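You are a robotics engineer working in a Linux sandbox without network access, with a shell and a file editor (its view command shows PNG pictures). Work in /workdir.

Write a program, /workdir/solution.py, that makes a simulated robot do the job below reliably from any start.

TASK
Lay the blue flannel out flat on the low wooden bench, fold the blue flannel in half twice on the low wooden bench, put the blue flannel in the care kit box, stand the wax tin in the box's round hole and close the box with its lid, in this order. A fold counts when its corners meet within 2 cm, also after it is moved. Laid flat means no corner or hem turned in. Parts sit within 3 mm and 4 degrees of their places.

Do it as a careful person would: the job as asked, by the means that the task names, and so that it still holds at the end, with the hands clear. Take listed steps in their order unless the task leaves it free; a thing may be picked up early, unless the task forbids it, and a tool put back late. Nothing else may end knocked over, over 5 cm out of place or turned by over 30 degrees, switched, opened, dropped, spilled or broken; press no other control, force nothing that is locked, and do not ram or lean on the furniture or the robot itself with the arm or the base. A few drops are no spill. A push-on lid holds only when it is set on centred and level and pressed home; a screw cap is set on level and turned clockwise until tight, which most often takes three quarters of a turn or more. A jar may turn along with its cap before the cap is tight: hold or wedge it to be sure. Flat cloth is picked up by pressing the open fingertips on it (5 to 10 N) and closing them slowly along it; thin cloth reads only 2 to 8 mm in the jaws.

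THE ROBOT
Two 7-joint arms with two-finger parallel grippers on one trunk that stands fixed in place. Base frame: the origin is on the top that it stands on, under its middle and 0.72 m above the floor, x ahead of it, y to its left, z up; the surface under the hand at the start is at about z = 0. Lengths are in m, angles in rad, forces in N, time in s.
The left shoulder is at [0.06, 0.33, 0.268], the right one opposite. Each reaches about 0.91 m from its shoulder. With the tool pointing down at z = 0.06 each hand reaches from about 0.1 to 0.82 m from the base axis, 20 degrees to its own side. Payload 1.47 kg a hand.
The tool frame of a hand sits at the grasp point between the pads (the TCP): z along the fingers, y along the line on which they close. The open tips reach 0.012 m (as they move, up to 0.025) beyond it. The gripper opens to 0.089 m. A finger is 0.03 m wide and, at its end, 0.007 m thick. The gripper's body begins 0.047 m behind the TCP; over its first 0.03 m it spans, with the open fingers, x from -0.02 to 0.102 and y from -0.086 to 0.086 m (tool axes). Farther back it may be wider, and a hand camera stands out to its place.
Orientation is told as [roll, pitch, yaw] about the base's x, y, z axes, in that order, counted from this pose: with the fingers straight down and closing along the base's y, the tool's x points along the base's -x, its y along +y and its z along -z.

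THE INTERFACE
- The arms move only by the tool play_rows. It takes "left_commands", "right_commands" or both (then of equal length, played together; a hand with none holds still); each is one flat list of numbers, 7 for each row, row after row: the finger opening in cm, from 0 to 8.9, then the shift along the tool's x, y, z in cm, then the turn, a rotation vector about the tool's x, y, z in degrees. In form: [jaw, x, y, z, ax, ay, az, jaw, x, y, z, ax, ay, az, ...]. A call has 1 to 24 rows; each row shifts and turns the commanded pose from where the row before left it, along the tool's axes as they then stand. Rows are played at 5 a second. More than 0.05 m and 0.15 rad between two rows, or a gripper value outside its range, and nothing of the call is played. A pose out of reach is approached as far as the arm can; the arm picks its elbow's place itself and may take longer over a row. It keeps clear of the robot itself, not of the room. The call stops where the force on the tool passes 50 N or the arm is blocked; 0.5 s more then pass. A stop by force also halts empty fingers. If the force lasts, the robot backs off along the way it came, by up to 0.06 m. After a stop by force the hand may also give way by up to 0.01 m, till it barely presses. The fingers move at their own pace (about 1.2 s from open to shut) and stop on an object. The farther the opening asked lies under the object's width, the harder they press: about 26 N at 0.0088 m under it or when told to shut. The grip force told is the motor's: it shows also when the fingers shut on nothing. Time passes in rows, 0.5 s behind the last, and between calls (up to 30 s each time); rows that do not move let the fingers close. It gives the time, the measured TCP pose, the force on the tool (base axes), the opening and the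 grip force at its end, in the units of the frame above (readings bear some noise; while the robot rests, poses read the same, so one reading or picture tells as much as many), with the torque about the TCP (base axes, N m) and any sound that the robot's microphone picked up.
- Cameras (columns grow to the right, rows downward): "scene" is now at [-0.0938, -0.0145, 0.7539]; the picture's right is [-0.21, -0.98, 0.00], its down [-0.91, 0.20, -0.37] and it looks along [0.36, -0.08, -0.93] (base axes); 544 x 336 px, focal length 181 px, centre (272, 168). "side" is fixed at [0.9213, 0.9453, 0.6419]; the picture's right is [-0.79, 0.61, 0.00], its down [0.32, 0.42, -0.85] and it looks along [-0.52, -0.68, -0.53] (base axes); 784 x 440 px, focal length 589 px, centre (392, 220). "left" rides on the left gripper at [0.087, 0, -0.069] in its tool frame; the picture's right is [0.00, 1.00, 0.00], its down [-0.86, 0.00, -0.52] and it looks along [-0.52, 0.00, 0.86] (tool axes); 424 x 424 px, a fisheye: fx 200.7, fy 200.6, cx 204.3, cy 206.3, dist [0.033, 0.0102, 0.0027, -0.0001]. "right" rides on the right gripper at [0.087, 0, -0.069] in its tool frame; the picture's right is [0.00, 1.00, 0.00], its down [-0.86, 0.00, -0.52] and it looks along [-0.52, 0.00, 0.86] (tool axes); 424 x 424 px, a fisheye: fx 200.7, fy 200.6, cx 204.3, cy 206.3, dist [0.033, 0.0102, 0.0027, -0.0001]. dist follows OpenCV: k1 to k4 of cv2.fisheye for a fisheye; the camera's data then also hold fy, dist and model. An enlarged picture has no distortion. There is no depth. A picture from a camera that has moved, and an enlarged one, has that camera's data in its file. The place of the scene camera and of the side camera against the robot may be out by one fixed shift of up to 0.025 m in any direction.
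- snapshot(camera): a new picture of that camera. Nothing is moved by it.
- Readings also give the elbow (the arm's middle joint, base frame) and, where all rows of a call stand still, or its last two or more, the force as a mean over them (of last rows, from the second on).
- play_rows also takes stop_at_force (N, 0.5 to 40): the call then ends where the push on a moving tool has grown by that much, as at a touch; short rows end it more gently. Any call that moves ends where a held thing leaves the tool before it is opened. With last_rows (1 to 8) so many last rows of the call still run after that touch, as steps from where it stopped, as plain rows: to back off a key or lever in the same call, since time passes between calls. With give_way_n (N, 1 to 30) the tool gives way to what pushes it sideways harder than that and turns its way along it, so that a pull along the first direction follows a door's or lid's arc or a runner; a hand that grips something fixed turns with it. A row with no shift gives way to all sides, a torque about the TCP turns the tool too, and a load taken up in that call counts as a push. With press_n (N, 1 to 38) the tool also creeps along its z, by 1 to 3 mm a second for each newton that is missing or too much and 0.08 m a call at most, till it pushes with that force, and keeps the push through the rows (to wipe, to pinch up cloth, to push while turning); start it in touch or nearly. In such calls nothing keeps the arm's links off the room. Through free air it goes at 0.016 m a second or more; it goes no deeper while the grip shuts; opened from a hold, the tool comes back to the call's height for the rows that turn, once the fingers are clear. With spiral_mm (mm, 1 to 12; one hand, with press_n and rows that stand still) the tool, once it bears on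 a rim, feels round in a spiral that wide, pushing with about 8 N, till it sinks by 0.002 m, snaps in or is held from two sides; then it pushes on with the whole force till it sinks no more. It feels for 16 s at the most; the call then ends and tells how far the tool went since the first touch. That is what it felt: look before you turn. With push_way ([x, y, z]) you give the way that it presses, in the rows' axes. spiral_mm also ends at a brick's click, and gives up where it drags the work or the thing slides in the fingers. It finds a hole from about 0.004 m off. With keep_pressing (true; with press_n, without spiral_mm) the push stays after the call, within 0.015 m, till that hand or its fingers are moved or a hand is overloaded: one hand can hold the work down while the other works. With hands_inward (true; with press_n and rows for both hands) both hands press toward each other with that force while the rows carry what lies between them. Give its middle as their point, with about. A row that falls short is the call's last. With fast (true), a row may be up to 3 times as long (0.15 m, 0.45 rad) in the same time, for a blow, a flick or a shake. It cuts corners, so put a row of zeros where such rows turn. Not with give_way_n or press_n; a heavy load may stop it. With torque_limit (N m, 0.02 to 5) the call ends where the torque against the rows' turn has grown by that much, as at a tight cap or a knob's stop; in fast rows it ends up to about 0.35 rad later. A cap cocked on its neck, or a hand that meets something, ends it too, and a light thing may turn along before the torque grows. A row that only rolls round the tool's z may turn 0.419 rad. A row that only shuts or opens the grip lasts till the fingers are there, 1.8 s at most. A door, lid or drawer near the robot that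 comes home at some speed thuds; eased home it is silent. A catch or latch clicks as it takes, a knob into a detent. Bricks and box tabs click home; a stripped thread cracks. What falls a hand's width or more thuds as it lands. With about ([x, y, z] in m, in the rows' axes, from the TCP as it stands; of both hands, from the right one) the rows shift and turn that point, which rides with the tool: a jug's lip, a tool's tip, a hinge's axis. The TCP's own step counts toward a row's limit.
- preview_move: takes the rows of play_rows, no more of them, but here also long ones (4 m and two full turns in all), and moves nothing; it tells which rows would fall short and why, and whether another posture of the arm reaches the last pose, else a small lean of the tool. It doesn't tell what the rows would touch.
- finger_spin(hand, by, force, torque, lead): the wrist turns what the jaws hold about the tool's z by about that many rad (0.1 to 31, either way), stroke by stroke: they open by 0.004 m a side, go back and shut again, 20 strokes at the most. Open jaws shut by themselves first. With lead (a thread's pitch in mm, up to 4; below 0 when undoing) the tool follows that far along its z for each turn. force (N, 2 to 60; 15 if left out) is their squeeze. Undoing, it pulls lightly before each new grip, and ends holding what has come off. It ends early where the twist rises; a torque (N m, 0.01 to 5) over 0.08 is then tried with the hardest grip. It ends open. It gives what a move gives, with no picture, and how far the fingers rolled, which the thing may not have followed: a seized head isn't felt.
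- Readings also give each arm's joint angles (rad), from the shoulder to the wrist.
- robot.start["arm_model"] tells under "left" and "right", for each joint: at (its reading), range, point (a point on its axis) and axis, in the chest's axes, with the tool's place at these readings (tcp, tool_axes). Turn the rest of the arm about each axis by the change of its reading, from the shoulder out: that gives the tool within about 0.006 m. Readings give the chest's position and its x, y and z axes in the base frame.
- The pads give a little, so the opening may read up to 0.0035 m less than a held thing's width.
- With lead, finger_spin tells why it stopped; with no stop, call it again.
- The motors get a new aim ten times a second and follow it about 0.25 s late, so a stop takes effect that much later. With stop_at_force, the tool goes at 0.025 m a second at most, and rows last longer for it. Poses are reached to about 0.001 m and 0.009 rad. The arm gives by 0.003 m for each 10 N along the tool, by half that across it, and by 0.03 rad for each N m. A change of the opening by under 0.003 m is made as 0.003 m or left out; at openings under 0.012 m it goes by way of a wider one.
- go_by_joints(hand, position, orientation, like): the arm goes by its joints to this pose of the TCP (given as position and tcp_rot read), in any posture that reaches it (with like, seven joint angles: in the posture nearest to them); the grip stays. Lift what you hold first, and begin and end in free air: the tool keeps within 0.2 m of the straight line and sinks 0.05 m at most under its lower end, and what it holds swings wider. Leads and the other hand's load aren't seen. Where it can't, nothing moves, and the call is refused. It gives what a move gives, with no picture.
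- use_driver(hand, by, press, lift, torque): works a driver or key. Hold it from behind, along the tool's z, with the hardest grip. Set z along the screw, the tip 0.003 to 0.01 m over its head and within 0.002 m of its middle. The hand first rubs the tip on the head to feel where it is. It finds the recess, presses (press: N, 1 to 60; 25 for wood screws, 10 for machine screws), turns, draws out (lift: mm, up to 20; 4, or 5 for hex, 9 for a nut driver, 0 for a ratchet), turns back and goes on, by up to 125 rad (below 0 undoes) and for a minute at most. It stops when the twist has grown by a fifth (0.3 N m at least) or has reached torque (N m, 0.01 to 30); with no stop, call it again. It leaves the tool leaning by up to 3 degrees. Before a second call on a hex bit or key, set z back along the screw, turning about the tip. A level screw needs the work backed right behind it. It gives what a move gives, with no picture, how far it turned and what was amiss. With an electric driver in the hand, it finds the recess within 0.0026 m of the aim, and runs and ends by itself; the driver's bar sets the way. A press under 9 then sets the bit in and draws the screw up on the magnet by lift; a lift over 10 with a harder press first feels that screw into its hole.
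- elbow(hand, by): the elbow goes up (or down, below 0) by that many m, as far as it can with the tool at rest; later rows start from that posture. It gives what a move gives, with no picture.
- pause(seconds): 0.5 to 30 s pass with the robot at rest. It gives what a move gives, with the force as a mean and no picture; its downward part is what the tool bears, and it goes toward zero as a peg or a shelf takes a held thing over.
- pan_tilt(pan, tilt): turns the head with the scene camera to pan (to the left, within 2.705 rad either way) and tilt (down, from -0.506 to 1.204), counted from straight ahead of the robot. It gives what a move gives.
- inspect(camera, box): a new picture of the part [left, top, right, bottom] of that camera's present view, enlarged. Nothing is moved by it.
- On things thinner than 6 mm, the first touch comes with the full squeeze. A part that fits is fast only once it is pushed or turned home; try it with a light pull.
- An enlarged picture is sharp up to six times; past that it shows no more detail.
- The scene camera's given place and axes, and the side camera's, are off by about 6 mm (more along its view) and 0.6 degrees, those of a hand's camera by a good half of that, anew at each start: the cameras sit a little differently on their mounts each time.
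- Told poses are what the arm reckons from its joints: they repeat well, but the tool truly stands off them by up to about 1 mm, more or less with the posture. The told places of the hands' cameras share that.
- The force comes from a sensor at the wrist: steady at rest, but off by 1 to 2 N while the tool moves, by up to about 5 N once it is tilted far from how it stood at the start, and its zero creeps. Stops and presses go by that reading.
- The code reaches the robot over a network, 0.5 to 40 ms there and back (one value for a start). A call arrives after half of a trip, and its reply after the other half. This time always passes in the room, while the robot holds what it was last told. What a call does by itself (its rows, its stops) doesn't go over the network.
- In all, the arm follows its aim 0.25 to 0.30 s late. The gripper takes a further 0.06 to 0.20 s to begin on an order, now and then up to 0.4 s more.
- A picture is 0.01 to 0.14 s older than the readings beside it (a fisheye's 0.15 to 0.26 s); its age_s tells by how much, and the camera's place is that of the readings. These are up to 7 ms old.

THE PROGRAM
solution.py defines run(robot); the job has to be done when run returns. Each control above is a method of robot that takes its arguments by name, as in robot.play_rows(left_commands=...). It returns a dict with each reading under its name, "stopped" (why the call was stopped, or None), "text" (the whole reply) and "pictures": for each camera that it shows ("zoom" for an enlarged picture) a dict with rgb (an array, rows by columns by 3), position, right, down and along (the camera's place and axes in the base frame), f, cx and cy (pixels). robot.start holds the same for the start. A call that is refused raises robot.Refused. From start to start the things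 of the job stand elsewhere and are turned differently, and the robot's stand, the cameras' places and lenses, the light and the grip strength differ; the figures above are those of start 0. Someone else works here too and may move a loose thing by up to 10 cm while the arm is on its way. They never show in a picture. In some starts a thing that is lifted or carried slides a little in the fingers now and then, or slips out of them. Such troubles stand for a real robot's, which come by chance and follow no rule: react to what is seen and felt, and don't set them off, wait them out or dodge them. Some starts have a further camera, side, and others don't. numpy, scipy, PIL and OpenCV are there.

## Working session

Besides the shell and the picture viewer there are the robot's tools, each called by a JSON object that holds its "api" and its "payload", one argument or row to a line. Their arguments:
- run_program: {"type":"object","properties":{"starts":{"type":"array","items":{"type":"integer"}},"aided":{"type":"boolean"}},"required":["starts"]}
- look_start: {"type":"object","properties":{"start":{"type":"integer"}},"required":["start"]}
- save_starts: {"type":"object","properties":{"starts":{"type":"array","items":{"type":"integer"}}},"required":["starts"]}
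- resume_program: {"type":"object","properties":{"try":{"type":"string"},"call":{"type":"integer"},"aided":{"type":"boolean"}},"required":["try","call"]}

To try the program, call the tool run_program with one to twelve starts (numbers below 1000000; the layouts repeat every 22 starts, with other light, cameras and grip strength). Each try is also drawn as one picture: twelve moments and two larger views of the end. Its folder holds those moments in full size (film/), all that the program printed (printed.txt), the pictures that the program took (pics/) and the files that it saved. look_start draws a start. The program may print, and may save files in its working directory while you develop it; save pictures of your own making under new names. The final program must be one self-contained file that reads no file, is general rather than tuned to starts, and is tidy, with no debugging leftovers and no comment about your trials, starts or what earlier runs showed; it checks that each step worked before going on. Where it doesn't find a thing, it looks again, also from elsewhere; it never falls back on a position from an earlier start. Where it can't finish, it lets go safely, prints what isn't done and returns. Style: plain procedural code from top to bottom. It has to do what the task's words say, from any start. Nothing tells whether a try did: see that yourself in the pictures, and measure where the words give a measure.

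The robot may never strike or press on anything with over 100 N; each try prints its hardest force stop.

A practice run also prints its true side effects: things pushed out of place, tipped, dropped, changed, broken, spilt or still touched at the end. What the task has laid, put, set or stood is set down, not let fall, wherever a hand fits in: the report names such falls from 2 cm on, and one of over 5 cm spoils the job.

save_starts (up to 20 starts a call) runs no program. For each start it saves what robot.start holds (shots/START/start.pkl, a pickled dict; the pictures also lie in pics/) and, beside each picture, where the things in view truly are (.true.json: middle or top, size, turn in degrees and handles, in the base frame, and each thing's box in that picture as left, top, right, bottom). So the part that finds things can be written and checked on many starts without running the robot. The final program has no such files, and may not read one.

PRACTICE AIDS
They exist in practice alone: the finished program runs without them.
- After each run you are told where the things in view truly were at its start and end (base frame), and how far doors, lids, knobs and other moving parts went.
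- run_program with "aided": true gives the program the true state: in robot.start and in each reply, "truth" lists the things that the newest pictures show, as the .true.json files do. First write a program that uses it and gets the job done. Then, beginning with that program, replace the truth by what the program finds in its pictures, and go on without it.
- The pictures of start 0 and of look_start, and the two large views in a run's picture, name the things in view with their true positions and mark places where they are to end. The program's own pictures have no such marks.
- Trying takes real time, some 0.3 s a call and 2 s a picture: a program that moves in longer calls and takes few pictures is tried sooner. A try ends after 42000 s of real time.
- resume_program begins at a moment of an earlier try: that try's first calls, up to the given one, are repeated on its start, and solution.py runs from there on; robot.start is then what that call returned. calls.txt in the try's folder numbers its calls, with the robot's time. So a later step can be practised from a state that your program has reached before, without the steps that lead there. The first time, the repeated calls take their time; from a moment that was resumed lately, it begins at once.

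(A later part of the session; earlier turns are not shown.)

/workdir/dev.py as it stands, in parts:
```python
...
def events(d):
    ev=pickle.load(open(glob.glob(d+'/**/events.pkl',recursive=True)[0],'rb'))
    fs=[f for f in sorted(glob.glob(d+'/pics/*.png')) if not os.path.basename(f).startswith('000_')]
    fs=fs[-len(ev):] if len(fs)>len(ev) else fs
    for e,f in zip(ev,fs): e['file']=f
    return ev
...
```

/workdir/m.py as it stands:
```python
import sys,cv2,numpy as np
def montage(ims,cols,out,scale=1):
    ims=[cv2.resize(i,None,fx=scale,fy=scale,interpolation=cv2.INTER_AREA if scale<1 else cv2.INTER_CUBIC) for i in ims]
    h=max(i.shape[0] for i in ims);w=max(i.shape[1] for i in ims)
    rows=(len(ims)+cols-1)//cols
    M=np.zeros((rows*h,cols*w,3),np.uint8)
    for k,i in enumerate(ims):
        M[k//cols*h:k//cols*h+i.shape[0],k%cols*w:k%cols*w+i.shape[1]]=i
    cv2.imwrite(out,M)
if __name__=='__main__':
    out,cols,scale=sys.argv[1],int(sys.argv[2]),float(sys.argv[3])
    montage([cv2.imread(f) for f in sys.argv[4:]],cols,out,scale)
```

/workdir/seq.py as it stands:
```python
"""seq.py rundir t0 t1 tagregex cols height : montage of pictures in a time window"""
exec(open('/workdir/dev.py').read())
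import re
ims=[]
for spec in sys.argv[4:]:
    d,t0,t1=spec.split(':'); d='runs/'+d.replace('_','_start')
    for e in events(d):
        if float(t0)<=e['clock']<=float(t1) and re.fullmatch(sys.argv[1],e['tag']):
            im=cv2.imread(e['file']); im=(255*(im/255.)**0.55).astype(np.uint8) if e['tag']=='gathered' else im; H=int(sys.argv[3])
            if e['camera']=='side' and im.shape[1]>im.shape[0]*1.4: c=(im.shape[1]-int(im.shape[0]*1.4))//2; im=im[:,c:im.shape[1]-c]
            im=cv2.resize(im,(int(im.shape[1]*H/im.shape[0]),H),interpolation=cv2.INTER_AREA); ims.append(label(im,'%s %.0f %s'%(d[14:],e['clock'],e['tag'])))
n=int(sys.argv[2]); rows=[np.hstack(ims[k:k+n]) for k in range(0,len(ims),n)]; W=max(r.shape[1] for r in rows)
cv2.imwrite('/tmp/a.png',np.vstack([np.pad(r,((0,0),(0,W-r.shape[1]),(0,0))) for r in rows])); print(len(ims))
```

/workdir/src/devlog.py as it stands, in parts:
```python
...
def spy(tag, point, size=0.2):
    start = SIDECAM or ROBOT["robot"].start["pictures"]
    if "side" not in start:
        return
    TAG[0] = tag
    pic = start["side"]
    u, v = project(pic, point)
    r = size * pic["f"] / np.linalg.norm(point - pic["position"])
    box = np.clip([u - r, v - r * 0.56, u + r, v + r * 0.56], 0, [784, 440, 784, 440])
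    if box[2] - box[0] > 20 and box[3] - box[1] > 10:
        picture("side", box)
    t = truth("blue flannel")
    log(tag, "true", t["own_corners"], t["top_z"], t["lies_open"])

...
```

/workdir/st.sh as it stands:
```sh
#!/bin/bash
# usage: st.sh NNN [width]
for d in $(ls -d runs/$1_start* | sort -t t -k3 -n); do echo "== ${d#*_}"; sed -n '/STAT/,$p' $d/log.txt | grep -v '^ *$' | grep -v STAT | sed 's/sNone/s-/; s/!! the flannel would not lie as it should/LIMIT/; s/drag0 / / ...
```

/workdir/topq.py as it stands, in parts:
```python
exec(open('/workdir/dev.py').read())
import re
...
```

View /tmp/a.png

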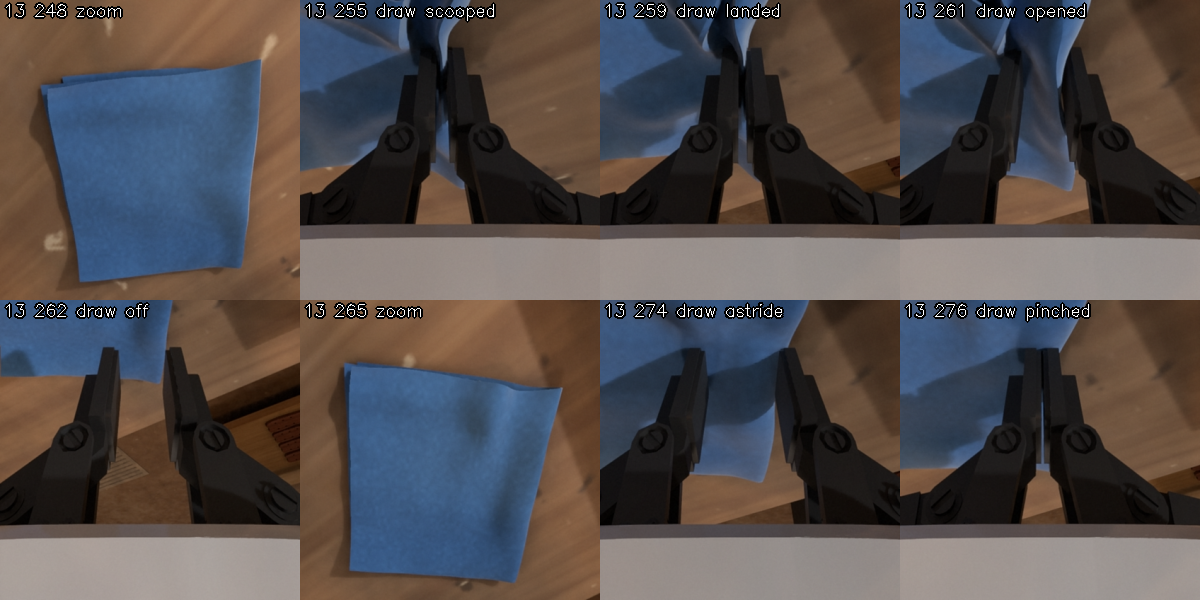

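```bash
cd /workdir && cat runs/060_start13/printed.txt; python3 seq.py '.*' 5 240 060_13:245:330; grep -n "def even_out" -A45 runs/060_start13/solution.py
```

```text
hem l way13 turn-22 tip0.55 l4.4/r3.6 sym131,-131,-133,126 l4.4/r3.6 
 249s s2 a0.27 [19] o0.27 z21: 0(6 2 z2) 1(4 -6 z1) 2(-11 5 z3) 3(0 -1 z8) l6.4 l4.0 
    z80 w4.0 0(5 3 z2) 1(5 -6 z1) 2(-8 2 z1) 3(-3 1 z5) 
    z80 w4.0 0(5 2 z2) 1(5 -6 z1) 2(-8 2 z1) 3(-3 1 z5) 
    z45 w4.0 0(5 3 z2) 1(5 -6 z1) 2(-8 3 z1) 3(-3 1 z7) 
    z11 w4.0 0(5 3 z3) 1(5 -6 z2) 2(-4 2 z2) 3(-6 1 z7) 
 275s s2 a0.27 [12] o0.27 z19: 0(5 3 z3) 1(4 -6 z2) 2(-5 2 z2) 3(-3 1 z7) l10.8 l10.0 !! the layers have bunched between the fingers real 2670
12
1959:def even_out(view):
1960-    """Lifts the folded flannel by its last crease and draws it along the bench, so that the lowest layer trails out to its length."""
1961-    point, out, _ = stack_grip(view)
1962-    far = next((far for far in (0.1, 0.085, 0.07, 0.055) if clearance(rectangle(point + far * out, angle_of(out), (0.06, 0.17))) > 0), 0.04)
1963-    draw_stack(point, out, [(point + (far - behind) * out, z) for behind, z in ((0.125, V["up"]), (0.085, V["up"]), (0.06, 0.045), (0.02, 0.011))], out)
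1964-
1965-
1966-def into_box(view):
1967-    """Draws the folded flannel low over the box's near wall onto the felt."""
1968-    locate("box")
1969-    (point, out, aside), (felt, forward) = stack_grip(view), way_into_box()
1970-    stops = ((-0.17, 0.035), (-0.135, 0.07), (-0.07, 0.07), (0.01, 0.05), (0.055, 0.016))
1971-    draw_stack(point, out, [(felt + aside * left_of(forward) + ahead * forward, z) for ahead, z in stops], forward)
1972-
1973-
1974-def felt_outline():
1975-    return rectangle(way_into_box()[0], AT["box"][2], (0.2, 0.2))
1976-
1977-
1978-def lies_in_box(view):
1979-    return inside(felt_outline(), view["outline"]) > -0.003
1980-
1981-
1982-def recover():
1983-    """After a mishap: frees the hands and looks where the things now are."""
1984-    free_hands()
1985-    find_things(sweep(0))
1986-
1987-
1988-def lay_flat():
1989-    """Looks at the flannel and does the next thing that it needs, till it lies flat and square. Returns that view of it."""
1990-    spreads = teased = misses = failures = pulls = 0
1991-    stroked, grain, AT["hem"] = [], np.zeros(2), None
1992-    while ROBOT["clock"] < PATIENCE:
1993-        try:
1994-            view = see_flannel(0.39)
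1995-            cloth_stat(folds_shown(view), view)
1996-            if view["area"] > 0.7 * SIDE**2:
1997-                AT["creases"] = []
1998-            grain = grain * bool(stroked) + skew(view) * diagonal_turn(view) * (pulls == 0)
1999-            if stroked and folds_shown(view) == 0:
2000-                excess = skew(view) + 0.003 * np.sign(grain @ diagonal_turn(view))
2001-                if abs(excess) < 0.003 + 0.001 * pulls or pulls == 3:
2002-                    return view
2003-                pulls += 1
2004-                square_up(view, excess)
```

View /tmp/a.png

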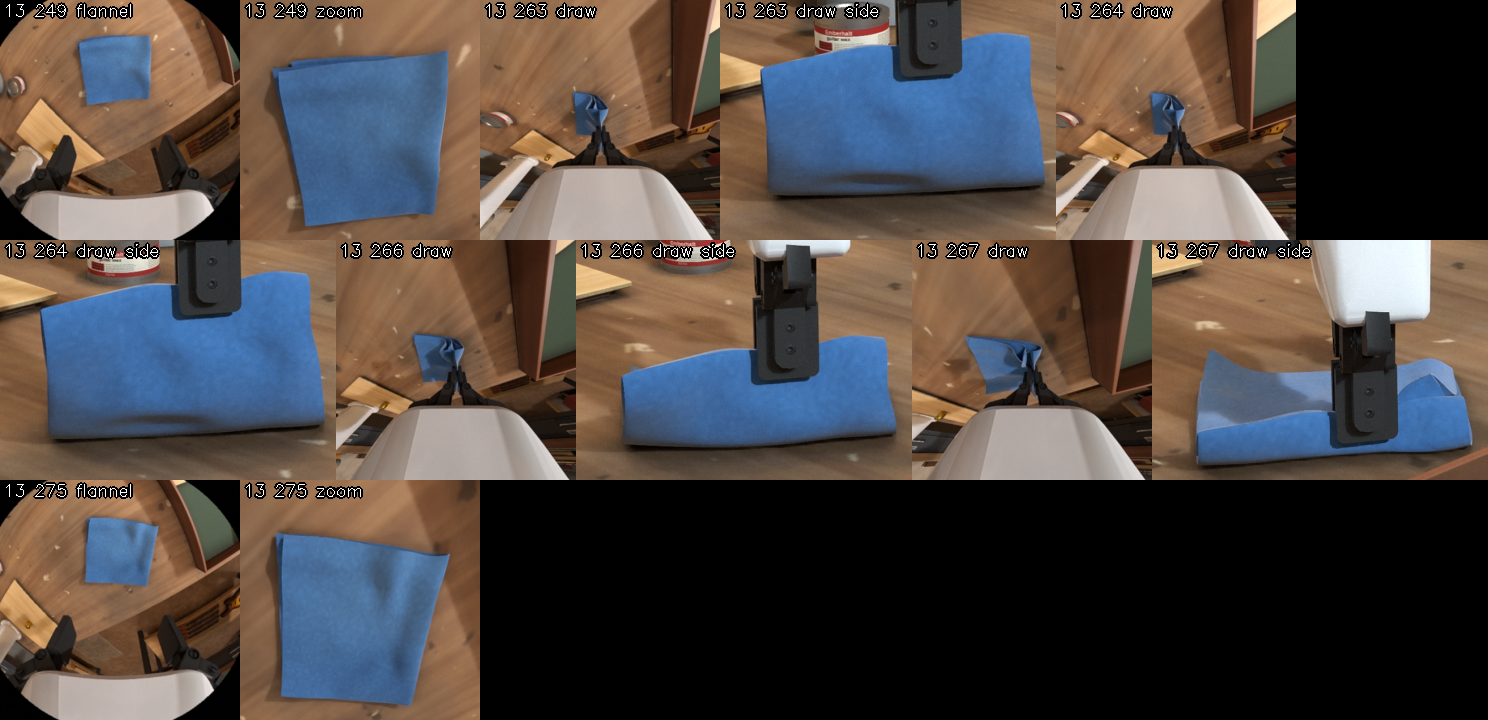

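```bash
cd /workdir && ./st.sh 059 230 | grep -A42 -E "start(78|83)" | cut -c1-260 | head -110
```

```text
== start78
 30s s- a0.34 [102 114] o0.34 z51: (l2 r3*) tease l2(60,30):70 tease r3(60,46):70 share0.42 
 65s s- a0.36 [114 118] o0.35 z51: (l2* r3) (32,36)z1.5 tease l2(32,36):70 
 101s s- a0.37 [113 130 157 193] o0.36 z45: (l2* r3) (28,58)z1.5 l2.4 (60,48)z-0.3 r1.9 span261 
 161s s- a0.96 D8/7 [274 275 283 293] o0.95 z16: hem0 277 lx:39/rx:39 
 186s s- a1.00 D19/17 [288 290 291 293] o0.99 z9: hem1 289 lx:31/rx:31 
 207s s- a1.01 D9/7 [289 294 294 295] o1.00 z9: hem2 291 lx:30/rx:30 
 231s s- a1.00 D16/16 [288 289 292 296] o0.99 z8: hem0 292 lx:28/rx:8 
 250s s- a1.00 D15/14 [289 289 293 296] o0.99 z8: (l1* r0) (60,60)z0.8 l2.9 (60,60)z0.0 r2.4 span251 
 317s s- a0.98 D13/16 [281 284 286 286] o0.98 z13: hem0 295 lx:33/rx:33 
 338s s- a1.01 D20/16 [287 291 292 294] o1.00 z11: hem1 290 lx:31/rx:31 
 360s s0 a1.01 D16/13 [286 294 295 296] o1.00 z11: diag 13 in45 pull8.6 
 381s s0 a1.00 D-1/-6 [288 292 294 295] o0.99 z11: way124 turn-7 tip0.35 l2.9/r2.9 sym-129,-127,131,130 l2.9/r2.9 
 422s s1 a0.52 [3 9] o0.51 z13: hem r way-3 turn-38 tip0.55 r2.9/l3.5 sym128,-127,-132,129 r3.2/l4.0 sym127,-129,-134,129 r2.9/l4.0 sym130,-130,-136,133 l4.0/r2.4 
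 518s s- a0.29 [59] o0.29 z25: 0(-10 16 z9) 1(-24 19 z1) 2(17 -22 z1) 3(18 -13 z5) !! the flannel doesn't lie neatly 
 520s s- a0.29 [59] o0.29 z25: askew0.0/1.1 peel173/89 skim l2.4/r1.9 skim r3.5 span85 
 581s s- a0.48 [34 34] o0.47 z28: askew1.1/1.1 peel-133/225 skim l2.4/r2.4 span233 
 623s s- a0.96 D16/12 [267 278 280 281] o0.93 z17: hem0 288 lx:40/rx:40 
 645s s- a1.01 D13/5 [280 284 293 294] o0.99 z17: hem1 283 lx:31/rx:35 
 666s s0 a1.02 D1/-6 [291 291 292 294] o1.00 z13: diag 02 in45 pull4.6 
 687s s0 a1.02 D7/0 [291 291 292 295] o1.00 z13: way-56 turn-15 tip0.35 l2.9/r2.9 sym128,130,-131,-130 l2.9/r2.9 
 726s s1 a0.53 [ 7 25] o0.51 z14: hem l way11 turn-22 tip0.55 l2.9/r4.0 sym-131,125,131,-119 l4.8/r4.0 sym-134,129,134,-119 l4.8/r4.0 
 796s s- a0.28 [25] o0.26 z20: 0(-8 6 z1) 1(3 4 z18) 2(13 2 z11) 3(-8 -12 z8) !! the flannel doesn't lie neatly LIMIT
== start80
 31s s- a0.34 [104 117] o0.34 z57: (l2* rx)drag217 (60,60)z-0.2 l2.9 (lx* r3) (60,60)z-0.1 r2.9 span257 
 117s s- a0.97 D12/12 [270 285 289 294] o0.96 z16: hem0 306 lx:43/rx:43 
 139s s0 a1.00 D19/18 [288 290 292 294] o0.99 z6: diag 13 in45 pull10.1 
 159s s0 a1.00 D2/-1 [290 293 294 294] o0.99 z6: way-47 turn0 tip0.35 l3.1/r2.9 sym-130,-131,126,129 l2.9/r2.9 
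 199s s1 a0.52 [1 4] o0.51 z11: hem l way-2 turn-45 tip0.55 l3.9/r4.4 sym130,-133,-133,129 l3.9/r4.4 
 245s s- a0.28 [27] o0.27 z29: 0(9 -1 z2) 1(6 -6 z1) 2(-16 8 z2) 3(0 -1 z8) !! the flannel doesn't lie neatly 
 247s s2 a0.27 [27] o0.27 z29: askew0.0/1.1 peel175/101 skim l3.9/r6.0 skim r3.9 span97 
 304s s- a0.27 [23 88] o0.26 z37: askew0.0/1.1 peel32/110 skim l2.9/r9.9 skim r2.9 span106 
 367s s- a0.58 [118 175 223 232] o0.56 z42: (l0* rx)drag40 tease rx(42,46):70 
 404s s- a0.60 [118 210 218 231] o0.59 z38: (l0* r1) tease r1(40,16):70 
 445s s- a0.60 [117 205 221 248] o0.59 z34: (l0* r3)drag32 (60,60)z0.8 l2.9 (60,60)z0.8 r2.9 span251 
 521s s- a0.97 D1/-7 [282 284 287 291] o0.96 z14: hem0 301 lx:36/rx:36 
 541s s0 a1.00 D-1/-5 [288 290 294 295] o1.00 z11: diag 02 in45 pull6.0 
 560s s0 a1.00 D8/6 [290 291 293 295] o0.98 z11: way133 turn0 tip0.35 l2.9/r2.9 sym-130,126,133,-129 l2.9/r2.9 
 600s s1 a0.52 [2 3] o0.50 z14: hem r way-9 turn-53 tip0.55 r6.0/l3.6 sym-135,-134,128,123 l3.6/r4.4 
 644s s- a0.28 [20] o0.27 z15: 0(-11 3 z2) 1(5 -4 z5) 2(7 1 z8) 3(-2 0 z8) !! the flannel doesn't lie neatly 
 646s s2 a0.27 [20] o0.27 z15: askew0.0/1.1 peel171/99 skim l6.0/r3.1 skim l1.6 skim l0.0 skim l3.1 span107 LIMIT
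== start81
 31s s- a0.29 [ 81 108] o0.29 z58: (l2* rx)drag219 tease l2(60,20):70 
--
== start83
 30s s- a0.31 [ 89 103] o0.30 z50: (l2* r3)drag47 tease l2(60,20):70 tease r3(60,16):62 share0.82 
 64s s- a0.38 [127 134 171 225] o0.39 z56: (l2* rx)drag162 tease l2(60,22):70 
 91s s- a0.50 [118 159 229 245] o0.50 z55: (l2* r3) (60,60)z0.1 l2.4 (60,60)z0.0 r2.8 span257 
 157s s- a0.96 D20/11 [279 284 288 288] o0.95 z19: hem0 301 lx:41/rx:41 
 182s s- a1.00 D32/22 [283 286 287 288] o0.99 z11: (l1* rx)drag217 (60,60)z0.5 l2.8 (lx* r0) (60,60)z0.2 r2.8 span257 
 272s s- a0.97 D29/12 [276 279 285 294] o0.96 z15: (l1* r0) (60,60)z0.8 l7.6 (60,22)z0.1 r3.2 span247 
 337s s- a0.90 [228 280 281 287] o0.88 z16: (lx r0*)drag298 tease r0(46,36):70 
 377s s- a0.99 D29/18 [285 286 287 289] o0.98 z15: hem0 297 l1:39/rx:39 
 400s s- a0.95 D23/10 [281 281 287 291] o0.96 z13: hem1 274 lx:40/rx:40 
 424s s- a1.01 D17/9 [287 287 294 294] o1.00 z14: hem2 291 lx:30/rx:30 
 444s s0 a1.01 D6/0 [291 292 293 296] o0.99 z11: diag 13 in45 pull4.5 
 463s s0 a1.01 D1/-6 [289 292 294 297] o0.99 z11: way135 turn0 tip0.35 l2.8/r2.8 sym-132,-131,129,125 l2.8/r2.8 
 503s s1 a0.52 [ 5 11] o0.53 z11: hem r way-8 turn-53 tip0.55 r2.8/l4.0 sym128,-133,-132,130 r3.6/l3.6 sym129,-135,-134,129 l3.6/r3.6 
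 573s s2 a0.28 [77] o0.26 z27: 0(19 7 z12) 1(-54 -17 z1) 2(16 5 z1) 3(19 6 z1) dress5 
 590s s2 a0.28 [78] o0.27 z27: 0(18 7 z9) 1(-54 -18 z1) 2(16 5 z1) 3(20 5 z1) l4.0 l4.0 l3.6 
 616s s3 a0.25 [14] o0.26 z20: 0(-3 1 z18) 1(-3 3 z6) 2(3 -3 z6) 3(2 -1 z8) dress5 
 631s s3 a0.26 [14] o0.26 z21: 0(-0 4 z17) 1(-4 1 z6) 2(2 -4 z6) 3(2 -1 z7) @633
 l0.0 !! the fingers missed l51.2 held x0.7 z-13.0 s1.09/1.07 touch-0.2 top36.8 tin off1.0 @724
 lid z12.0 t0.6 l24.0 held x-0.6 z0.1 a0.2 s0.93 touch0.4 lid z49.0 t0.2 top47.5 pressed47.5 @773
== start84
 33s s- a0.30 [ 83 107] o0.30 z64: (l2* r3) tease l2(60,30):70 tease r3(60,42):70 share0.66 refused 
 69s s- a0.36 [ 96 110] o0.37 z54: (l2* r3) (60,48)z0.3 l2.5 (60,60)z0.0 r2.8 span262 
 140s s- a0.85 D58/58 [243 258 284 294] o0.84 z27: (l1* r0) (60,52)z0.8 l3.1 (60,60)z0.0 r2.8 span245 
 210s s- a0.98 D17/19 [278 280 280 296] o0.99 z12: hem0 290 lx:40/rx:40 
 231s s0 a1.01 D16/18 [289 290 291 295] o0.99 z9: diag 13 in45 pull10.1 
 254s s- a0.97 D-6/-4 [284 285 287 293] o0.95 z9: hem1 282 lx:36/rx:36 
 276s s0 a0.98 D-9/-7 [285 288 291 292] o0.98 z9: way126 turn-7 tip0.35 l3.6/r2.8 sym-117,-123,133,137 l2.5/r2.8 
 316s s- a0.52 [13 25] o0.51 z15: !! the flannel doesn't lie neatly 
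 318s s- a0.52 [13 25] o0.51 z15: askew0.0/0.0 peel-55/252 skim l2.8/r2.8 span260 
 359s s- a0.88 D3/1 [244 245 290 292] o0.87 z17: hem0 296 lx:62/rx:62 
 378s s- a0.96 D3/-0 [264 266 293 294] o0.95 z8: hem1 277 lx:39/rx:39 
 398s s- a0.96 D2/1 [265 267 294 294] o0.94 z8: hem2 279 lx:38/rx:38 
 420s s- a0.96 D2/2 [265 266 295 297] o0.95 z8: hem0 295 l1:41/rx:41 
 443s s- a0.87 D10/2 [241 254 296 297] o0.88 z8: (l1* rx)drag424 (60,60)z1.0 l2.8 !! no second corner can be taken 
 527s s- a0.82 [154 266 267 285] o0.80 z24: hem0 279 lx:43/rx:43 
 547s s- a0.86 [174 266 287 289] o0.84 z24: (l0* rx) (60,60)z1.1 l2.8 (60,60)z0.9 r8.1 span245 
 620s s- a0.96 D25/14 [263 279 290 291] o0.96 z15: hem0 282 lx:39/rx:39 
 638s s- a0.98 D21/12 [266 289 290 295] o0.96 z15: hem1 283 lx:35/rx:35 
 658s s- a0.99 D26/15 [267 289 289 293] o0.98 z15: hem2 289 lx:31/rx:31 
 682s s- a0.99 D15/4 [269 291 293 294] o0.98 z16: hem0 283 lx:27/rx:27 
 702s s- a0.99 D22/10 [267 288 293 293] o0.98 z15: (l1* r2) (38,60)z0.2 l2.8 (60,60)z-0.1 r2.5 span251 LIMIT
== start86
```

```bash
cd /workdir && cat src/find.py && cat src/clothvis.py
```

```text
# ---------------------------------------------------------------- looking for things

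SWEEPS = ([(0.69, 0.27), (0.47, 0.05), (0.25, -0.17)], [(0.3, 0.45), (0.55, -0.05), (0.22, 0.02)])
MIDDLE = np.array([0.45, 0.05])


def sweep(k):
    """Pictures of the whole bench, from high up."""
    TAG[0] = "sweep"
    return [look_down(xy, 0.42, -2.4, ahead=0.04) for xy in SWEEPS[k % 2]]


def guess(name, pics, centre, half):
    """A thing's place in these pictures, or None. The lid may lie on the bench, on the box or against it."""
    rough, fit, heights = {"box": (rough_box, fit_box, [RIM]), "lid": (rough_lid, fit_lid, [LID_TOP, LID_SEATED, 0.03]),
                           "tin": (rough_tin, fit_rings, [TIN_TOP, TIN_TOP + 0.01])}[name]
    best, most = None, -1.0
    for z in heights:
        place = rough(pics, centre, half, z)
        if place is not None:
            place, share = fit(pics, place)
            best, most = (place, share) if share > most else (best, most)
        if most > 0.7:
            break
    return best, most


def search(name, pics=None):
    """The rough place of a thing, wherever on the bench it is."""
    for k in range(4):
        pics = pics or sweep(k)
        if name == "flannel":
            views = [view for view in (cloth_view(pic, pic["position"], 0.45) for pic in pics) if view]
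            place = max(views, key=lambda view: view["area"] * (1 + view["whole"]))["centre"] if views else None
        else:
            place = guess(name, pics, MIDDLE, 0.55)[0]
        if place is not None:
            return place
        pics = None
    raise Trouble("the %s is nowhere to be seen" % name)


def locate(name, yaw=None):
    """Measures the box, the lid or the tin from above; returns that picture."""
    for k in range(5):
        TAG[0] = name
        pic = look_down(AT[name], 0.22 if name == "tin" else 0.33, yaw, aside=(0, 0, 0.03, -0.03, 0)[k])
        place, share = guess(name, [pic], AT[name], 0.3)
        if place is None or (k == 2 and share < 0.4):
            AT[name] = search(name)
            continue
        if name == "tin":
            check(name, place, share)
            TAG[0] = "tin zoom"
            place, share = fit_rings([enlarged(pic, np.c_[rectangle(place, 0, (0.11, 0.11)), np.full(4, place[3])])], place)
        moved, AT[name] = np.linalg.norm(place[:2] - AT[name][:2]), place
        check(name, place, share)
        if moved < 0.03 and share > (0.5 if k < 3 else 0.25):
            return pic
    raise Trouble("could not measure the " + name)


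def margin_round(outline, margin):
    out = outline - outline.mean(0)
    return np.c_[outline + margin * out / np.linalg.norm(out, axis=1)[:, None], np.zeros(len(out))]


def see_flannel(height):
    """A view of the whole flannel from above, from an enlarged picture if that shows it whole."""
    for _ in range(5):
        TAG[0] = "flannel"
        z = 0.012 if "box" in AT and point_gaps(AT["flannel"], footprint("box")) < 0 else 0.002
        view = cloth_view(look_down(AT["flannel"], height), AT["flannel"], z=z)
        if view is None:
            AT["flannel"] = search("flannel")
            continue
        AT["flannel"] = (view["outline"].min(0) + view["outline"].max(0)) / 2
        if view["whole"]:
            TAG[0] = "zoom"
            close = cloth_view(enlarged(view["pic"], margin_round(view["outline"], 0.02)), AT["flannel"], z=z)
            return close if close and close["whole"] else view
        height = min(height + 0.06, 0.45)
    raise Trouble("could not see the whole flannel")


def circle(hand, outline, enlarge=True):
    """Plain and enlarged pictures of what lies within an outline, from up to four sides."""
    centre, radius = cv2.minEnclosingCircle(outline.astype(np.float32))
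    centre, height = np.array(centre), np.clip(2 * radius + 0.05, 0.28, 0.4)
    turns = angle_of(centre - SHOULDER[hand]) - 1.0 - 0.95 * np.arange(4)
    plain, close = [], []
    for yaw, ahead, aside, higher in zip(turns, (0.07, 0.04, 0.03, 0.08), (0.06, -0.06, 0.06, -0.06), (0.04, 0, 0, 0.04)):
        p = look_pose(hand, centre, height + higher, yaw, ahead, aside)
        if holds(other(hand)) and route_gap([(hand, p)]) < 0.015:
            continue
        TAG[0] = "survey"
        plain.append(look_from(hand, p))
        TAG[0] = "close"
        if enlarge:
            close.append(enlarged(plain[-1], margin_round(outline, 0.02)))
    if not MOUNT[hand].any():
        calibrate(hand, ROBOT["bench pictures"] + plain, centre)
        ROBOT["bench pictures"] += plain
    return plain, close


def corners_around(hand, outline):
    """The likely corners of the flannel within an outline, and the flannel's own outline."""
    plain, close = ([view for view in (cloth_view(pic, outline.mean(0), 0.32) for pic in pics) if view] for pics in circle(hand, outline))
    if not plain:
        raise Trouble("the flannel is not where it was")
    corners = likely_corners(close)
    note_corners(corners)
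    return corners, max(plain, key=lambda view: view["area"] * (1 + view["whole"]))["outline"]


def find_things(pics):
    for name in ("box", "lid", "tin"):
        AT[name] = search(name, pics)
        check(name, AT[name], 1)


def survey():
    """Finds all four things, and how the left camera sits on its hand."""
    pics = sweep(0)
    learn_bench(pics)
    ROBOT["bench pictures"] = list(pics)
    AT["flannel"] = search("flannel", pics)
    for k in range(3):
        circle("left", rectangle(AT["flannel"] + 0.1 * np.sign(k) * heading(2.5 * k), 0, (0.2, 0.2)), enlarge=False)
        if MOUNT["left"].any():
            find_things(pics)
            return True
    raise Trouble("could not find how the camera sits on the hand")

# ---------------------------------------------------------------- seeing the flannel

def tints(image):
    """Logarithms of green to red and of blue to green: colour, whatever the brightness."""
    image = cv2.GaussianBlur(image, (0, 0), 0.8) + 3
    return np.log(image[..., 1] / image[..., 0]), np.log(image[..., 2] / image[..., 1])


def cloth_mask(image, valid, least_blue):
    """The flannel in a top view: the bluish patch that holds the most plain blue."""
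    green, blue = tints(image)
    core = valid & (blue > 0.03) & (green + blue > 0.15) & (image[..., 2] > 25)
    loose = (valid & (blue > least_blue) & (green + blue > -0.12)).astype(np.uint8)
    count, labels = cv2.connectedComponents(cv2.morphologyEx(loose, cv2.MORPH_OPEN, np.ones((2, 2))) & loose, connectivity=4)
    votes = np.bincount(labels[core], minlength=count)
    votes[0] = 0
    if votes.max() < 300:
        return np.zeros_like(loose)
    mask = cv2.dilate((labels == votes.argmax()).astype(np.uint8), np.ones((3, 3))) & loose
    outlines = cv2.findContours(mask, cv2.RETR_EXTERNAL, cv2.CHAIN_APPROX_NONE)[0]
    return cv2.drawContours(np.zeros_like(mask), [max(outlines, key=cv2.contourArea)], -1, 1, cv2.FILLED)


def outline_of(mask, points):
    """The outline of a mask in the base frame, counter-clockwise, a point every millimetre."""
    cells = max(cv2.findContours(mask, cv2.RETR_EXTERNAL, cv2.CHAIN_APPROX_NONE)[0], key=len)[:, 0]
    line = gaussian_filter1d(points[cells[:, 1], cells[:, 0], :2], 1.0, axis=0, mode="wrap")
    if cross(line, np.roll(line, -1, 0)).sum() < 0:
        line = line[::-1]
    line = np.vstack([line, line[:1]])
    run = np.r_[0, np.cumsum(np.linalg.norm(np.diff(line, axis=0), axis=1))]
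    at = np.arange(0, run[-1], 0.001)
    return np.stack([np.interp(at, run, line[:, 0]), np.interp(at, run, line[:, 1])], 1)


def cross(a, b):
    return a[..., 0] * b[..., 1] - a[..., 1] * b[..., 0]


def unit(v):
    return np.asarray(v, float) / (np.linalg.norm(v) + 1e-12)


def fit_line(points):
    """Middle, direction (from the first point to the last) and scatter of a run of points."""
    middle = points.mean(0)
    _, spread, axes = np.linalg.svd(points - middle, full_matrices=False)
    return middle, axes[0] * np.sign(axes[0] @ (points[-1] - points[0])), spread[1] / np.sqrt(len(points))


def meet(p, d, q, e):
    return p + d * cross(q - p, e) / (cross(d, e) + 1e-12)


def cloth_view(pic, centre, half=0.3, z=0.002):
    """What one picture shows of the flannel, or None."""
    image, valid, points = top_view(pic, centre, half, z)
    least_blue = -0.13
    if "box" in AT:
        least_blue = np.where(point_gaps(points[..., :2], footprint("box")) < 0.004, 0.06, least_blue)
    mask = cloth_mask(image, valid, least_blue)
    if mask.sum() < 3000:
        return None
    outline = outline_of(mask, points)
    cells = np.round((outline - points[0, 0, :2]) / 0.001).astype(int).clip(0, len(mask) - 1)
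    rim = cv2.erode(valid.astype(np.uint8), np.ones((7, 7)), borderValue=0)[cells[:, 0], cells[:, 1]] == 0
    return {"pic": pic, "eye": frame(pic)[0], "mask": mask, "points": points, "outline": outline, "rim": rim,
            "whole": not rim.any(), "area": mask.sum() * 1e-6, "centre": points[mask > 0][:, :2].mean(0)}


def straight_run(line, k, way):
    """The outline as it leaves its point k one way: a place on it, its direction, and for how many millimetres it is straight."""
    middle, direction, _ = fit_line(line[(k + way * np.arange(3, 17)) % len(line)])
    for length in range(20, 64, 4):
        longer = fit_line(line[(k + way * np.arange(3, length + 1)) % len(line)])
        if longer[2] > 0.0006 + 4e-6 * length:
            return middle, direction, length - 4
        if length <= 32:
            middle, direction, _ = longer
    return middle, direction, 60


def tips_of(view):
    """The pointed places of the outline, each with the two hems that leave it, counter-clockwise first."""
    line = view["outline"]
    back, ahead = line - np.roll(line, 9, 0), np.roll(line, -9, 0) - line
    turn = np.arctan2(cross(back, ahead), (back * ahead).sum(1))
    tips = []
    for k in np.flatnonzero((turn > 0.65) & (turn == maximum_filter1d(turn, 17, mode="wrap")) & ~view["rim"]):
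        (p, d, run_d), (q, e, run_e) = straight_run(line, k, 1), straight_run(line, k, -1)
        point, angle = meet(p, d, q, e), np.degrees(np.arccos(np.clip(d @ e, -1, 1)))
        blunt = np.linalg.norm(point - line[k])
        doubt = max(angle - 95, 0) / 25 + 600 * min(blunt, 0.01) - min(run_d, run_e) / 60
        tips.append({"point": point if blunt < 0.008 else line[k], "hems": np.array([d, e]), "runs": (run_d, run_e), "doubt": doubt, "eye": view["eye"]})
    return tips


def crossing(eyes, points):
    """Where the rays from these eyes through these points of the bench meet, and by how much they miss each other."""
    ways = np.c_[points, np.full(len(points), 0.002)] - eyes
    ways /= np.linalg.norm(ways, axis=1)[:, None]
    across = np.eye(3) - ways[:, :, None] * ways[:, None]
    point = np.linalg.solve(across.sum(0) + np.diag([0, 0, 1e-4]), np.einsum("kij,kj->i", across, eyes))
    return point, np.linalg.norm(np.einsum("kij,kj->ki", across, point - eyes), axis=1).max()


def likely_corners(views):
    """The tips that several views show, the least doubtful first: a true corner lies on the bench, square and with straight
    hems, and the end of a fold doesn't."""
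    groups = []
    for tip in sorted((tip for view in views for tip in tips_of(view)), key=lambda tip: tip["doubt"]):
        for group in groups:
            if (np.linalg.norm(group[0]["point"] - tip["point"]) < 0.014 and unit(group[0]["hems"].sum(0)) @ unit(tip["hems"].sum(0)) > 0.7
                    and not any(np.allclose(known["eye"], tip["eye"]) for known in group)):
                group.append(tip)
                break
        else:
            groups.append([tip])
    corners = []
    for group in (group for group in groups if len(group) > 1):
        every = {key: np.array([tip[key] for tip in group]) for key in group[0]}
        point, miss = crossing(every["eye"], every["point"])
        doubt = np.median(every["doubt"]) + 250 * np.clip(point[2], 0.002, 0.014) + 500 * miss + len(views) - len(group) - 1
        corners.append({"point": point[:2], "hems": np.array([unit(hem) for hem in np.median(every["hems"], 0)]),
                        "runs": np.median(every["runs"], 0), "doubt": doubt})
    return sorted(corners, key=lambda corner: corner["doubt"])


def neighbours(corners, outline):
    """Pairs of corners that one hem may join, the likeliest first; each corner's side tells which of its hems that is."""
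    line = gaussian_filter1d(outline, 4.0, axis=0, mode="wrap")
    at = [np.linalg.norm(line - corner["point"], axis=1).argmin() for corner in corners]
    pairs = []
    for (a, start), (b, end) in permutations(zip(corners, at), 2):
        count, chord = (end - start) % len(line), b["point"] - a["point"]
        path = np.vstack([a["point"], np.roll(line, -start, 0)[:count + 1], b["point"]])
        length, apart = np.linalg.norm(np.diff(path, axis=0), axis=1).sum(), np.linalg.norm(chord)
        straight = ramp(apart, 0.22, 0.27) * ramp(np.abs(cross(unit(chord), path - a["point"])).max(), 0.035, 0.015)
        passed = sum(max(3.5 - corner["doubt"], 0) for corner, k in zip(corners, at) if 15 < (k - start) % len(line) < count - 15)
        misfit = max(length - 0.305, 0) * 60 + max(0.22 - length, 0) * 30 + max(apart - 0.3, 0) * 200
        pairs.append((a["doubt"] + b["doubt"] + misfit + passed - 3 * straight, dict(a, side=0), dict(b, side=1)))
    return sorted(pairs, key=lambda pair: pair[0])


def frame_of(view):
    """The corners of the smallest rectangle round the outline, counter-clockwise."""
    rough = cv2.boxPoints(cv2.minAreaRect((view["outline"] * 1000).astype(np.float32))).astype(float) / 1000
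    return rough if cross(rough[1] - rough[0], rough[2] - rough[1]) > 0 else rough[::-1]


def corners_of(view):
    """The four tips of a flannel that lies squarely, counter-clockwise."""
    line, rough, corners = view["outline"], frame_of(view), []
    for k in range(4):
        way = unit(unit(rough[k] - rough[k - 1]) + unit(rough[k] - rough[k - 3]))
        far = line @ way
        tip = line[far > far.max() - 0.002].mean(0)
        corners.append(tip + way * (far.max() + 0.0013 - tip @ way))
    return np.array(corners)


def bluntness(view):
    """How far the outline stays, at its worst corner, from where the two edges next to that corner would meet."""
    line, rough, gaps = view["outline"], frame_of(view), []
    for k in range(4):
        ways = [unit(rough[k - 3] - rough[k]), unit(rough[k - 1] - rough[k])]
        edges = []
        for way, inward in (ways, ways[::-1]):
            along, inside = (line - rough[k]) @ way, (line - rough[k]) @ inward
            near = (along > 0.018) & (along < 0.07) & (inside < np.minimum(0.8 * along, 0.035))
            edges += fit_line(line[near])[:2] if near.sum() > 15 else (rough[k], way)
        gaps.append(np.linalg.norm(line - meet(*edges), axis=1).min())
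    return max(gaps)


def side_lengths(corners):
    return np.linalg.norm(np.roll(corners, -1, 0) - corners, axis=1)


def squarely(view):
    """Whether the outline has four corners and not much besides."""
    return bluntness(view) < 0.012 and inside(corners_of(view), view["outline"]) > -0.032


def folds_shown(view, slack=0.0):
    """How many neat folds the outline tells of: 0 where the flannel lies flat, None where it is neither flat nor neatly folded."""
    sides, share, gap = np.sort(side_lengths(corners_of(view))), view["area"] / SIDE**2, bluntness(view)
    short, long = np.sort(side_lengths(frame_of(view))[:2])
    log("shape", "share %.3f" % share, sides, "rect %.3f %.3f gap %.4f" % (short, long, gap))
    if share > 0.965 and sides[0] > 0.2845 and gap < 0.008:
        return 0
    if 0.47 < share and short < 0.157 and 0.29 < sides[2] and long < 0.31 and gap < 0.01:
        return 1
    if 0.235 < share and long < 0.1602 + slack and gap < 0.016:
        return 2
    return None
```

```bash
cd /workdir && grep -h "shape" runs/059_start78/log.txt | head -14 | cut -c1-150; echo; grep -h "shape" runs/059_start83/log.txt | head -12 | cut -c1-150; python3 seq.py 'zoom' 4 380 059_78:180:255 059_83:175:275 059_84:225:280
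```

```text
[  30.5   105] shape share 0.337 [0.0998 0.1702 0.1797 0.2151] rect 0.186 0.213 gap 0.0135
[  65.0   239] shape share 0.356 [0.0989 0.1813 0.2022 0.2238] rect 0.187 0.227 gap 0.0729
[ 100.6   386] shape share 0.366 [0.1022 0.1912 0.1967 0.2474] rect 0.191 0.254 gap 0.0971
[ 160.6   886] shape share 0.965 [0.2769 0.2799 0.2824 0.2934] rect 0.290 0.299 gap 0.0109
[ 186.4  1022] shape share 0.999 [0.2893 0.2915 0.2918 0.2957] rect 0.299 0.299 gap 0.0104
[ 186.4  1022] shape share 0.999 [0.2893 0.2915 0.2918 0.2957] rect 0.299 0.299 gap 0.0104
[ 207.4  1111] shape share 1.011 [0.291  0.293  0.2955 0.2957] rect 0.298 0.299 gap 0.0097
[ 207.4  1111] shape share 1.011 [0.291  0.293  0.2955 0.2957] rect 0.298 0.299 gap 0.0097
[ 230.6  1200] shape share 1.000 [0.2905 0.2907 0.2916 0.2963] rect 0.298 0.302 gap 0.0091
[ 230.6  1200] shape share 1.000 [0.2905 0.2907 0.2916 0.2963] rect 0.298 0.302 gap 0.0091
[ 250.3  1266] shape share 1.003 [0.2904 0.2908 0.2939 0.2973] rect 0.298 0.302 gap 0.0090
[ 250.3  1266] shape share 1.003 [0.2904 0.2908 0.2939 0.2973] rect 0.298 0.302 gap 0.0090
[ 317.3  1727] shape share 0.980 [0.2861 0.2869 0.2901 0.2953] rect 0.293 0.300 gap 0.0093
[ 337.5  1818] shape share 1.008 [0.2903 0.2934 0.2966 0.2977] rect 0.300 0.301 gap 0.0082

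[  30.5    92] shape share 0.305 [0.1019 0.1241 0.1645 0.1919] rect 0.178 0.216 gap 0.0730
[  64.2   233] shape share 0.382 [0.0202 0.1955 0.252  0.2596] rect 0.205 0.264 gap 0.0941
[  91.4   333] shape share 0.499 [0.1244 0.2092 0.2219 0.2929] rect 0.222 0.294 gap 0.1143
[ 157.1   852] shape share 0.963 [0.2784 0.2898 0.2945 0.3006] rect 0.297 0.304 gap 0.0033
[ 182.2   987] shape share 1.002 [0.289  0.2893 0.2903 0.2982] rect 0.299 0.303 gap 0.0123
[ 182.2   987] shape share 1.002 [0.289  0.2893 0.2903 0.2982] rect 0.299 0.303 gap 0.0123
[ 272.2  1679] shape share 0.970 [0.2813 0.2832 0.2961 0.3003] rect 0.288 0.303 gap 0.0127
[ 336.6  2125] shape share 0.897 [0.24   0.2848 0.289  0.3   ] rect 0.289 0.304 gap 0.0271
[ 377.3  2247] shape share 0.987 [0.2803 0.2925 0.294  0.2967] rect 0.298 0.301 gap 0.0103
[ 400.0  2338] shape share 0.953 [0.2744 0.2752 0.2918 0.294 ] rect 0.283 0.301 gap 0.0063
[ 400.0  2338] shape share 0.953 [0.2744 0.2752 0.2918 0.294 ] rect 0.283 0.301 gap 0.0063
[ 423.5  2420] shape share 1.013 [0.2912 0.2939 0.2943 0.2983] rect 0.299 0.301 gap 0.0098
9
```

View /tmp/a.png

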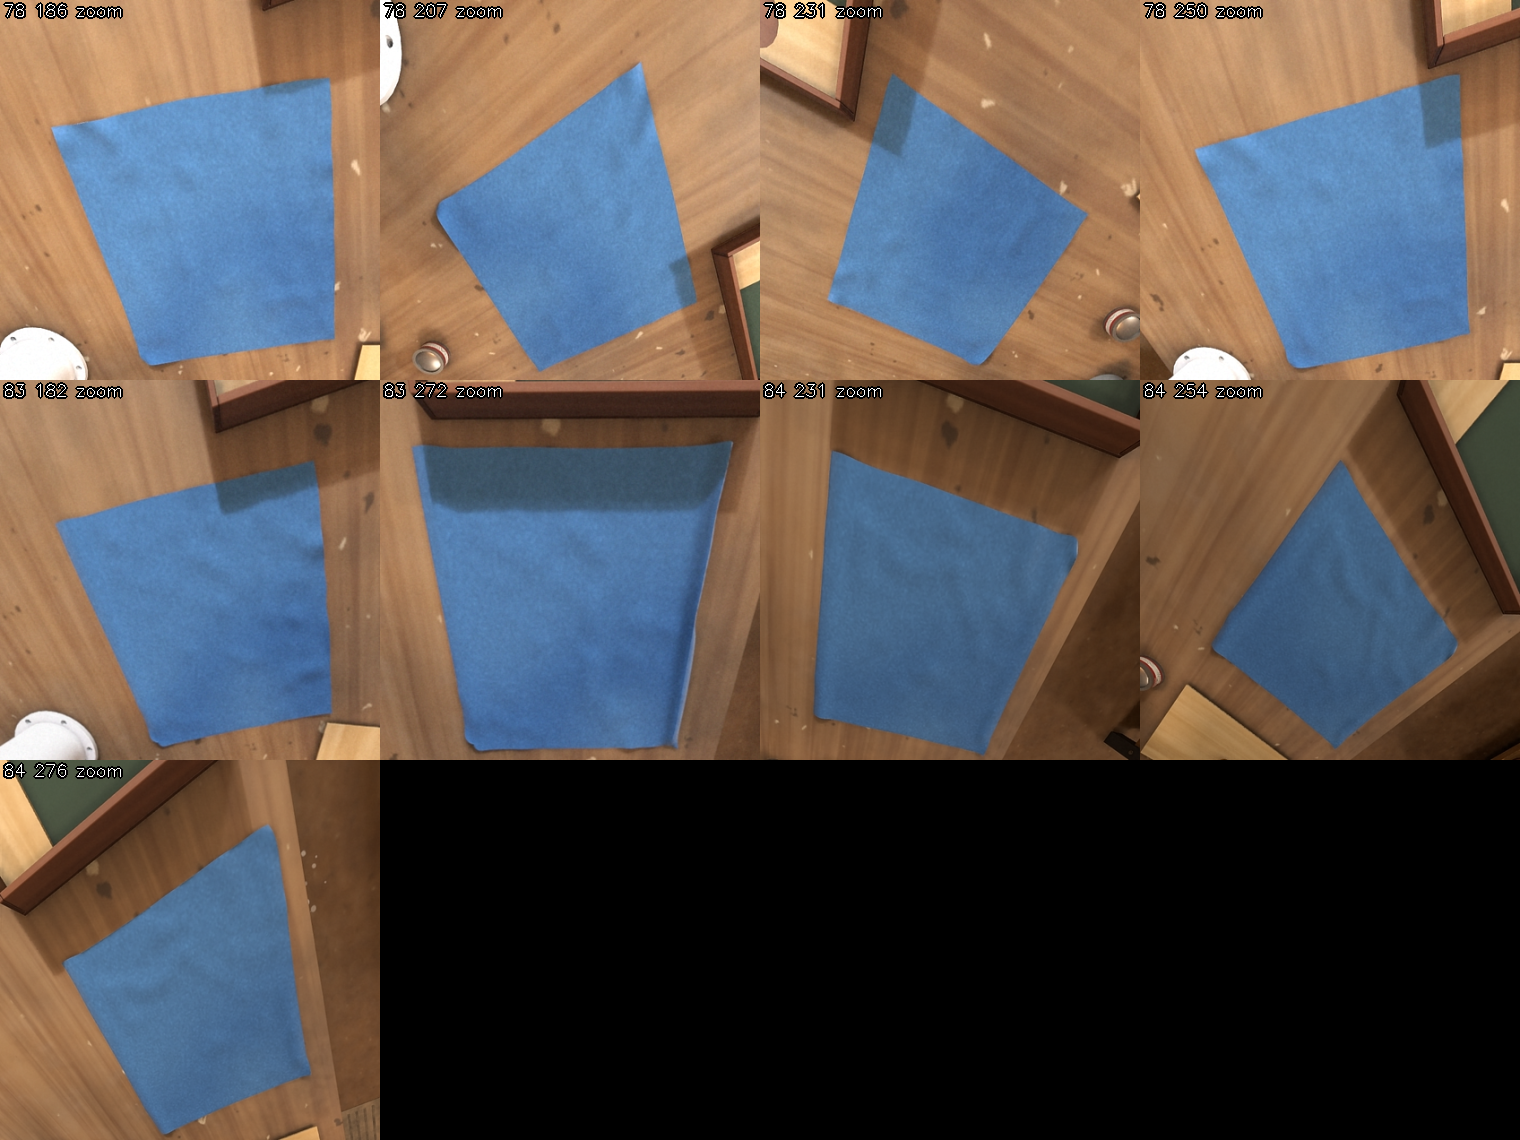

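```bash
cd /workdir && cat > /tmp/q.py <<'E'
exec(open('/workdir/dev.py').read())
import sys
for spec in sys.argv[1:]:
    d,t0,t1=spec.split(':'); d='runs/'+d.replace('_','_start')
    for e in events(d):
        if float(t0)<=e['clock']<=float(t1) and e['tag']=='zoom':
            t=[x for x in e['truth'] if x['name']=='blue flannel'] if isinstance(e['truth'],list) else [e['truth']['blue flannel']]
            t=t[0]; k=[k for k in t if 'corner' in k][0]; c=np.array(t[k])
            print(d[5:],round(e['clock']),'z',np.round(c[:,2]*1000),'sides',np.round(1000*np.linalg.norm(np.roll(c,-1,0)[:,:2]-c[:,:2],axis=1)),'top',t.get('top_z'))
E
python3 /tmp/q.py 059_78:155:385 059_83:155:470 059_84:205:280; cat dev.py | head -40
```

```text
059_start78 161 z [1. 3. 2. 5.] sides [275. 293. 283. 274.] top 0.016
059_start78 186 z [1. 3. 2. 1.] sides [293. 288. 291. 290.] top 0.009
059_start78 207 z [1. 2. 2. 1.] sides [294. 294. 295. 289.] top 0.009
059_start78 231 z [1. 2. 2. 1.] sides [292. 289. 296. 288.] top 0.008
059_start78 250 z [1. 1. 2. 2.] sides [289. 293. 289. 296.] top 0.008
059_start78 317 z [ 1.  1. 13. 13.] sides [286. 281. 284. 286.] top 0.013
059_start78 338 z [ 1.  1.  5. 11.] sides [287. 292. 291. 294.] top 0.011
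059_start78 360 z [ 1.  6. 11.  1.] sides [294. 286. 294. 296.] top 0.011
059_start78 381 z [ 1.  5. 11.  1.] sides [294. 288. 292. 295.] top 0.011
059_start83 157 z [ 1. 19.  4.  2.] sides [284. 287. 288. 279.] top 0.019
059_start83 182 z [1. 5. 4. 2.] sides [299. 281. 287. 288.] top 0.011
059_start83 272 z [ 1.  5.  3. 15.] sides [297. 273. 297. 276.] top 0.015
059_start83 337 z [10. 10.  1.  1.] sides [275. 279. 243. 297.] top 0.016
059_start83 377 z [5. 4. 0. 1.] sides [281. 289. 285. 298.] top 0.015
059_start83 400 z [  1.   6. -19.  -9.] sides [297. 274. 294. 279.] top 0.013
059_start83 424 z [1. 7. 3. 1.] sides [298. 282. 294. 294.] top 0.014
059_start83 444 z [ 1. 11.  4.  1.] sides [293. 292. 296. 291.] top 0.011
059_start83 463 z [ 1. 11.  5.  1.] sides [292. 289. 297. 294.] top 0.011
059_start84 210 z [ 1.  1. 12.  1.] sides [296. 280. 278. 280.] top 0.012
059_start84 231 z [1. 1. 8. 1.] sides [295. 291. 290. 289.] top 0.009
059_start84 254 z [1. 1. 9. 1.] sides [293. 287. 284. 285.] top 0.009
059_start84 276 z [1. 9. 1. 1.] sides [285. 292. 288. 291.] top 0.009
import glob,json,sys,pickle,os,time
from m import montage
for _f in ('head','vis','clothvis','motion','rigid','plan'):
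    if os.path.exists(f'/workdir/src/{_f}.py'): exec(open(f'/workdir/src/{_f}.py').read())
np.set_printoptions(precision=4,suppress=True,linewidth=170)
def log(*a): print(*a)
def loadpic(f,camera=None):
    p=json.load(open(f.replace('.png','.json')))
    for k in('position','right','down','along'):p[k]=np.array(p[k])
    p['rgb']=cv2.imread(f)[...,::-1].copy()
    p['camera']=camera or f.split('_')[-1][:-4]
    return p
def load(i):
    s=pickle.load(open(f'/workdir/shots/{i}/start.pkl','rb'));th={}
    for f in glob.glob(f'/workdir/shots/{i}/pics/*.true.json'):
        for t in json.load(open(f))['things']: th[t['name']]=t
    for k,p in s['pictures'].items(): p['camera']=k
    return s,th
def events(d):
    ev=pickle.load(open(glob.glob(d+'/**/events.pkl',recursive=True)[0],'rb'))
    fs=[f for f in sorted(glob.glob(d+'/pics/*.png')) if not os.path.basename(f).startswith('000_')]
    fs=fs[-len(ev):] if len(fs)>len(ev) else fs
    for e,f in zip(ev,fs): e['file']=f
    return ev
def evpic(e):
    MOUNT.update(e['mount']); return loadpic(e['file'],e['camera'])
def etruth(e,name):
    for t in e['truth'] or []:
        if t['name']==name: return t
def disp(im): return np.ascontiguousarray(np.clip(im,0,255).astype(np.uint8)[::-1,::-1,::-1])
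def dpx(c,half,P,cell=0.001): return (int(round((c[1]+half-P[1])/cell-.5)),int(round((c[0]+half-P[0])/cell-.5)))
def label(im,t):
    im=np.ascontiguousarray(im); cv2.putText(im,t,(3,16),0,.55,(0,0,0),3); cv2.putText(im,t,(3,16),0,.55,(255,255,255),1); return im
```

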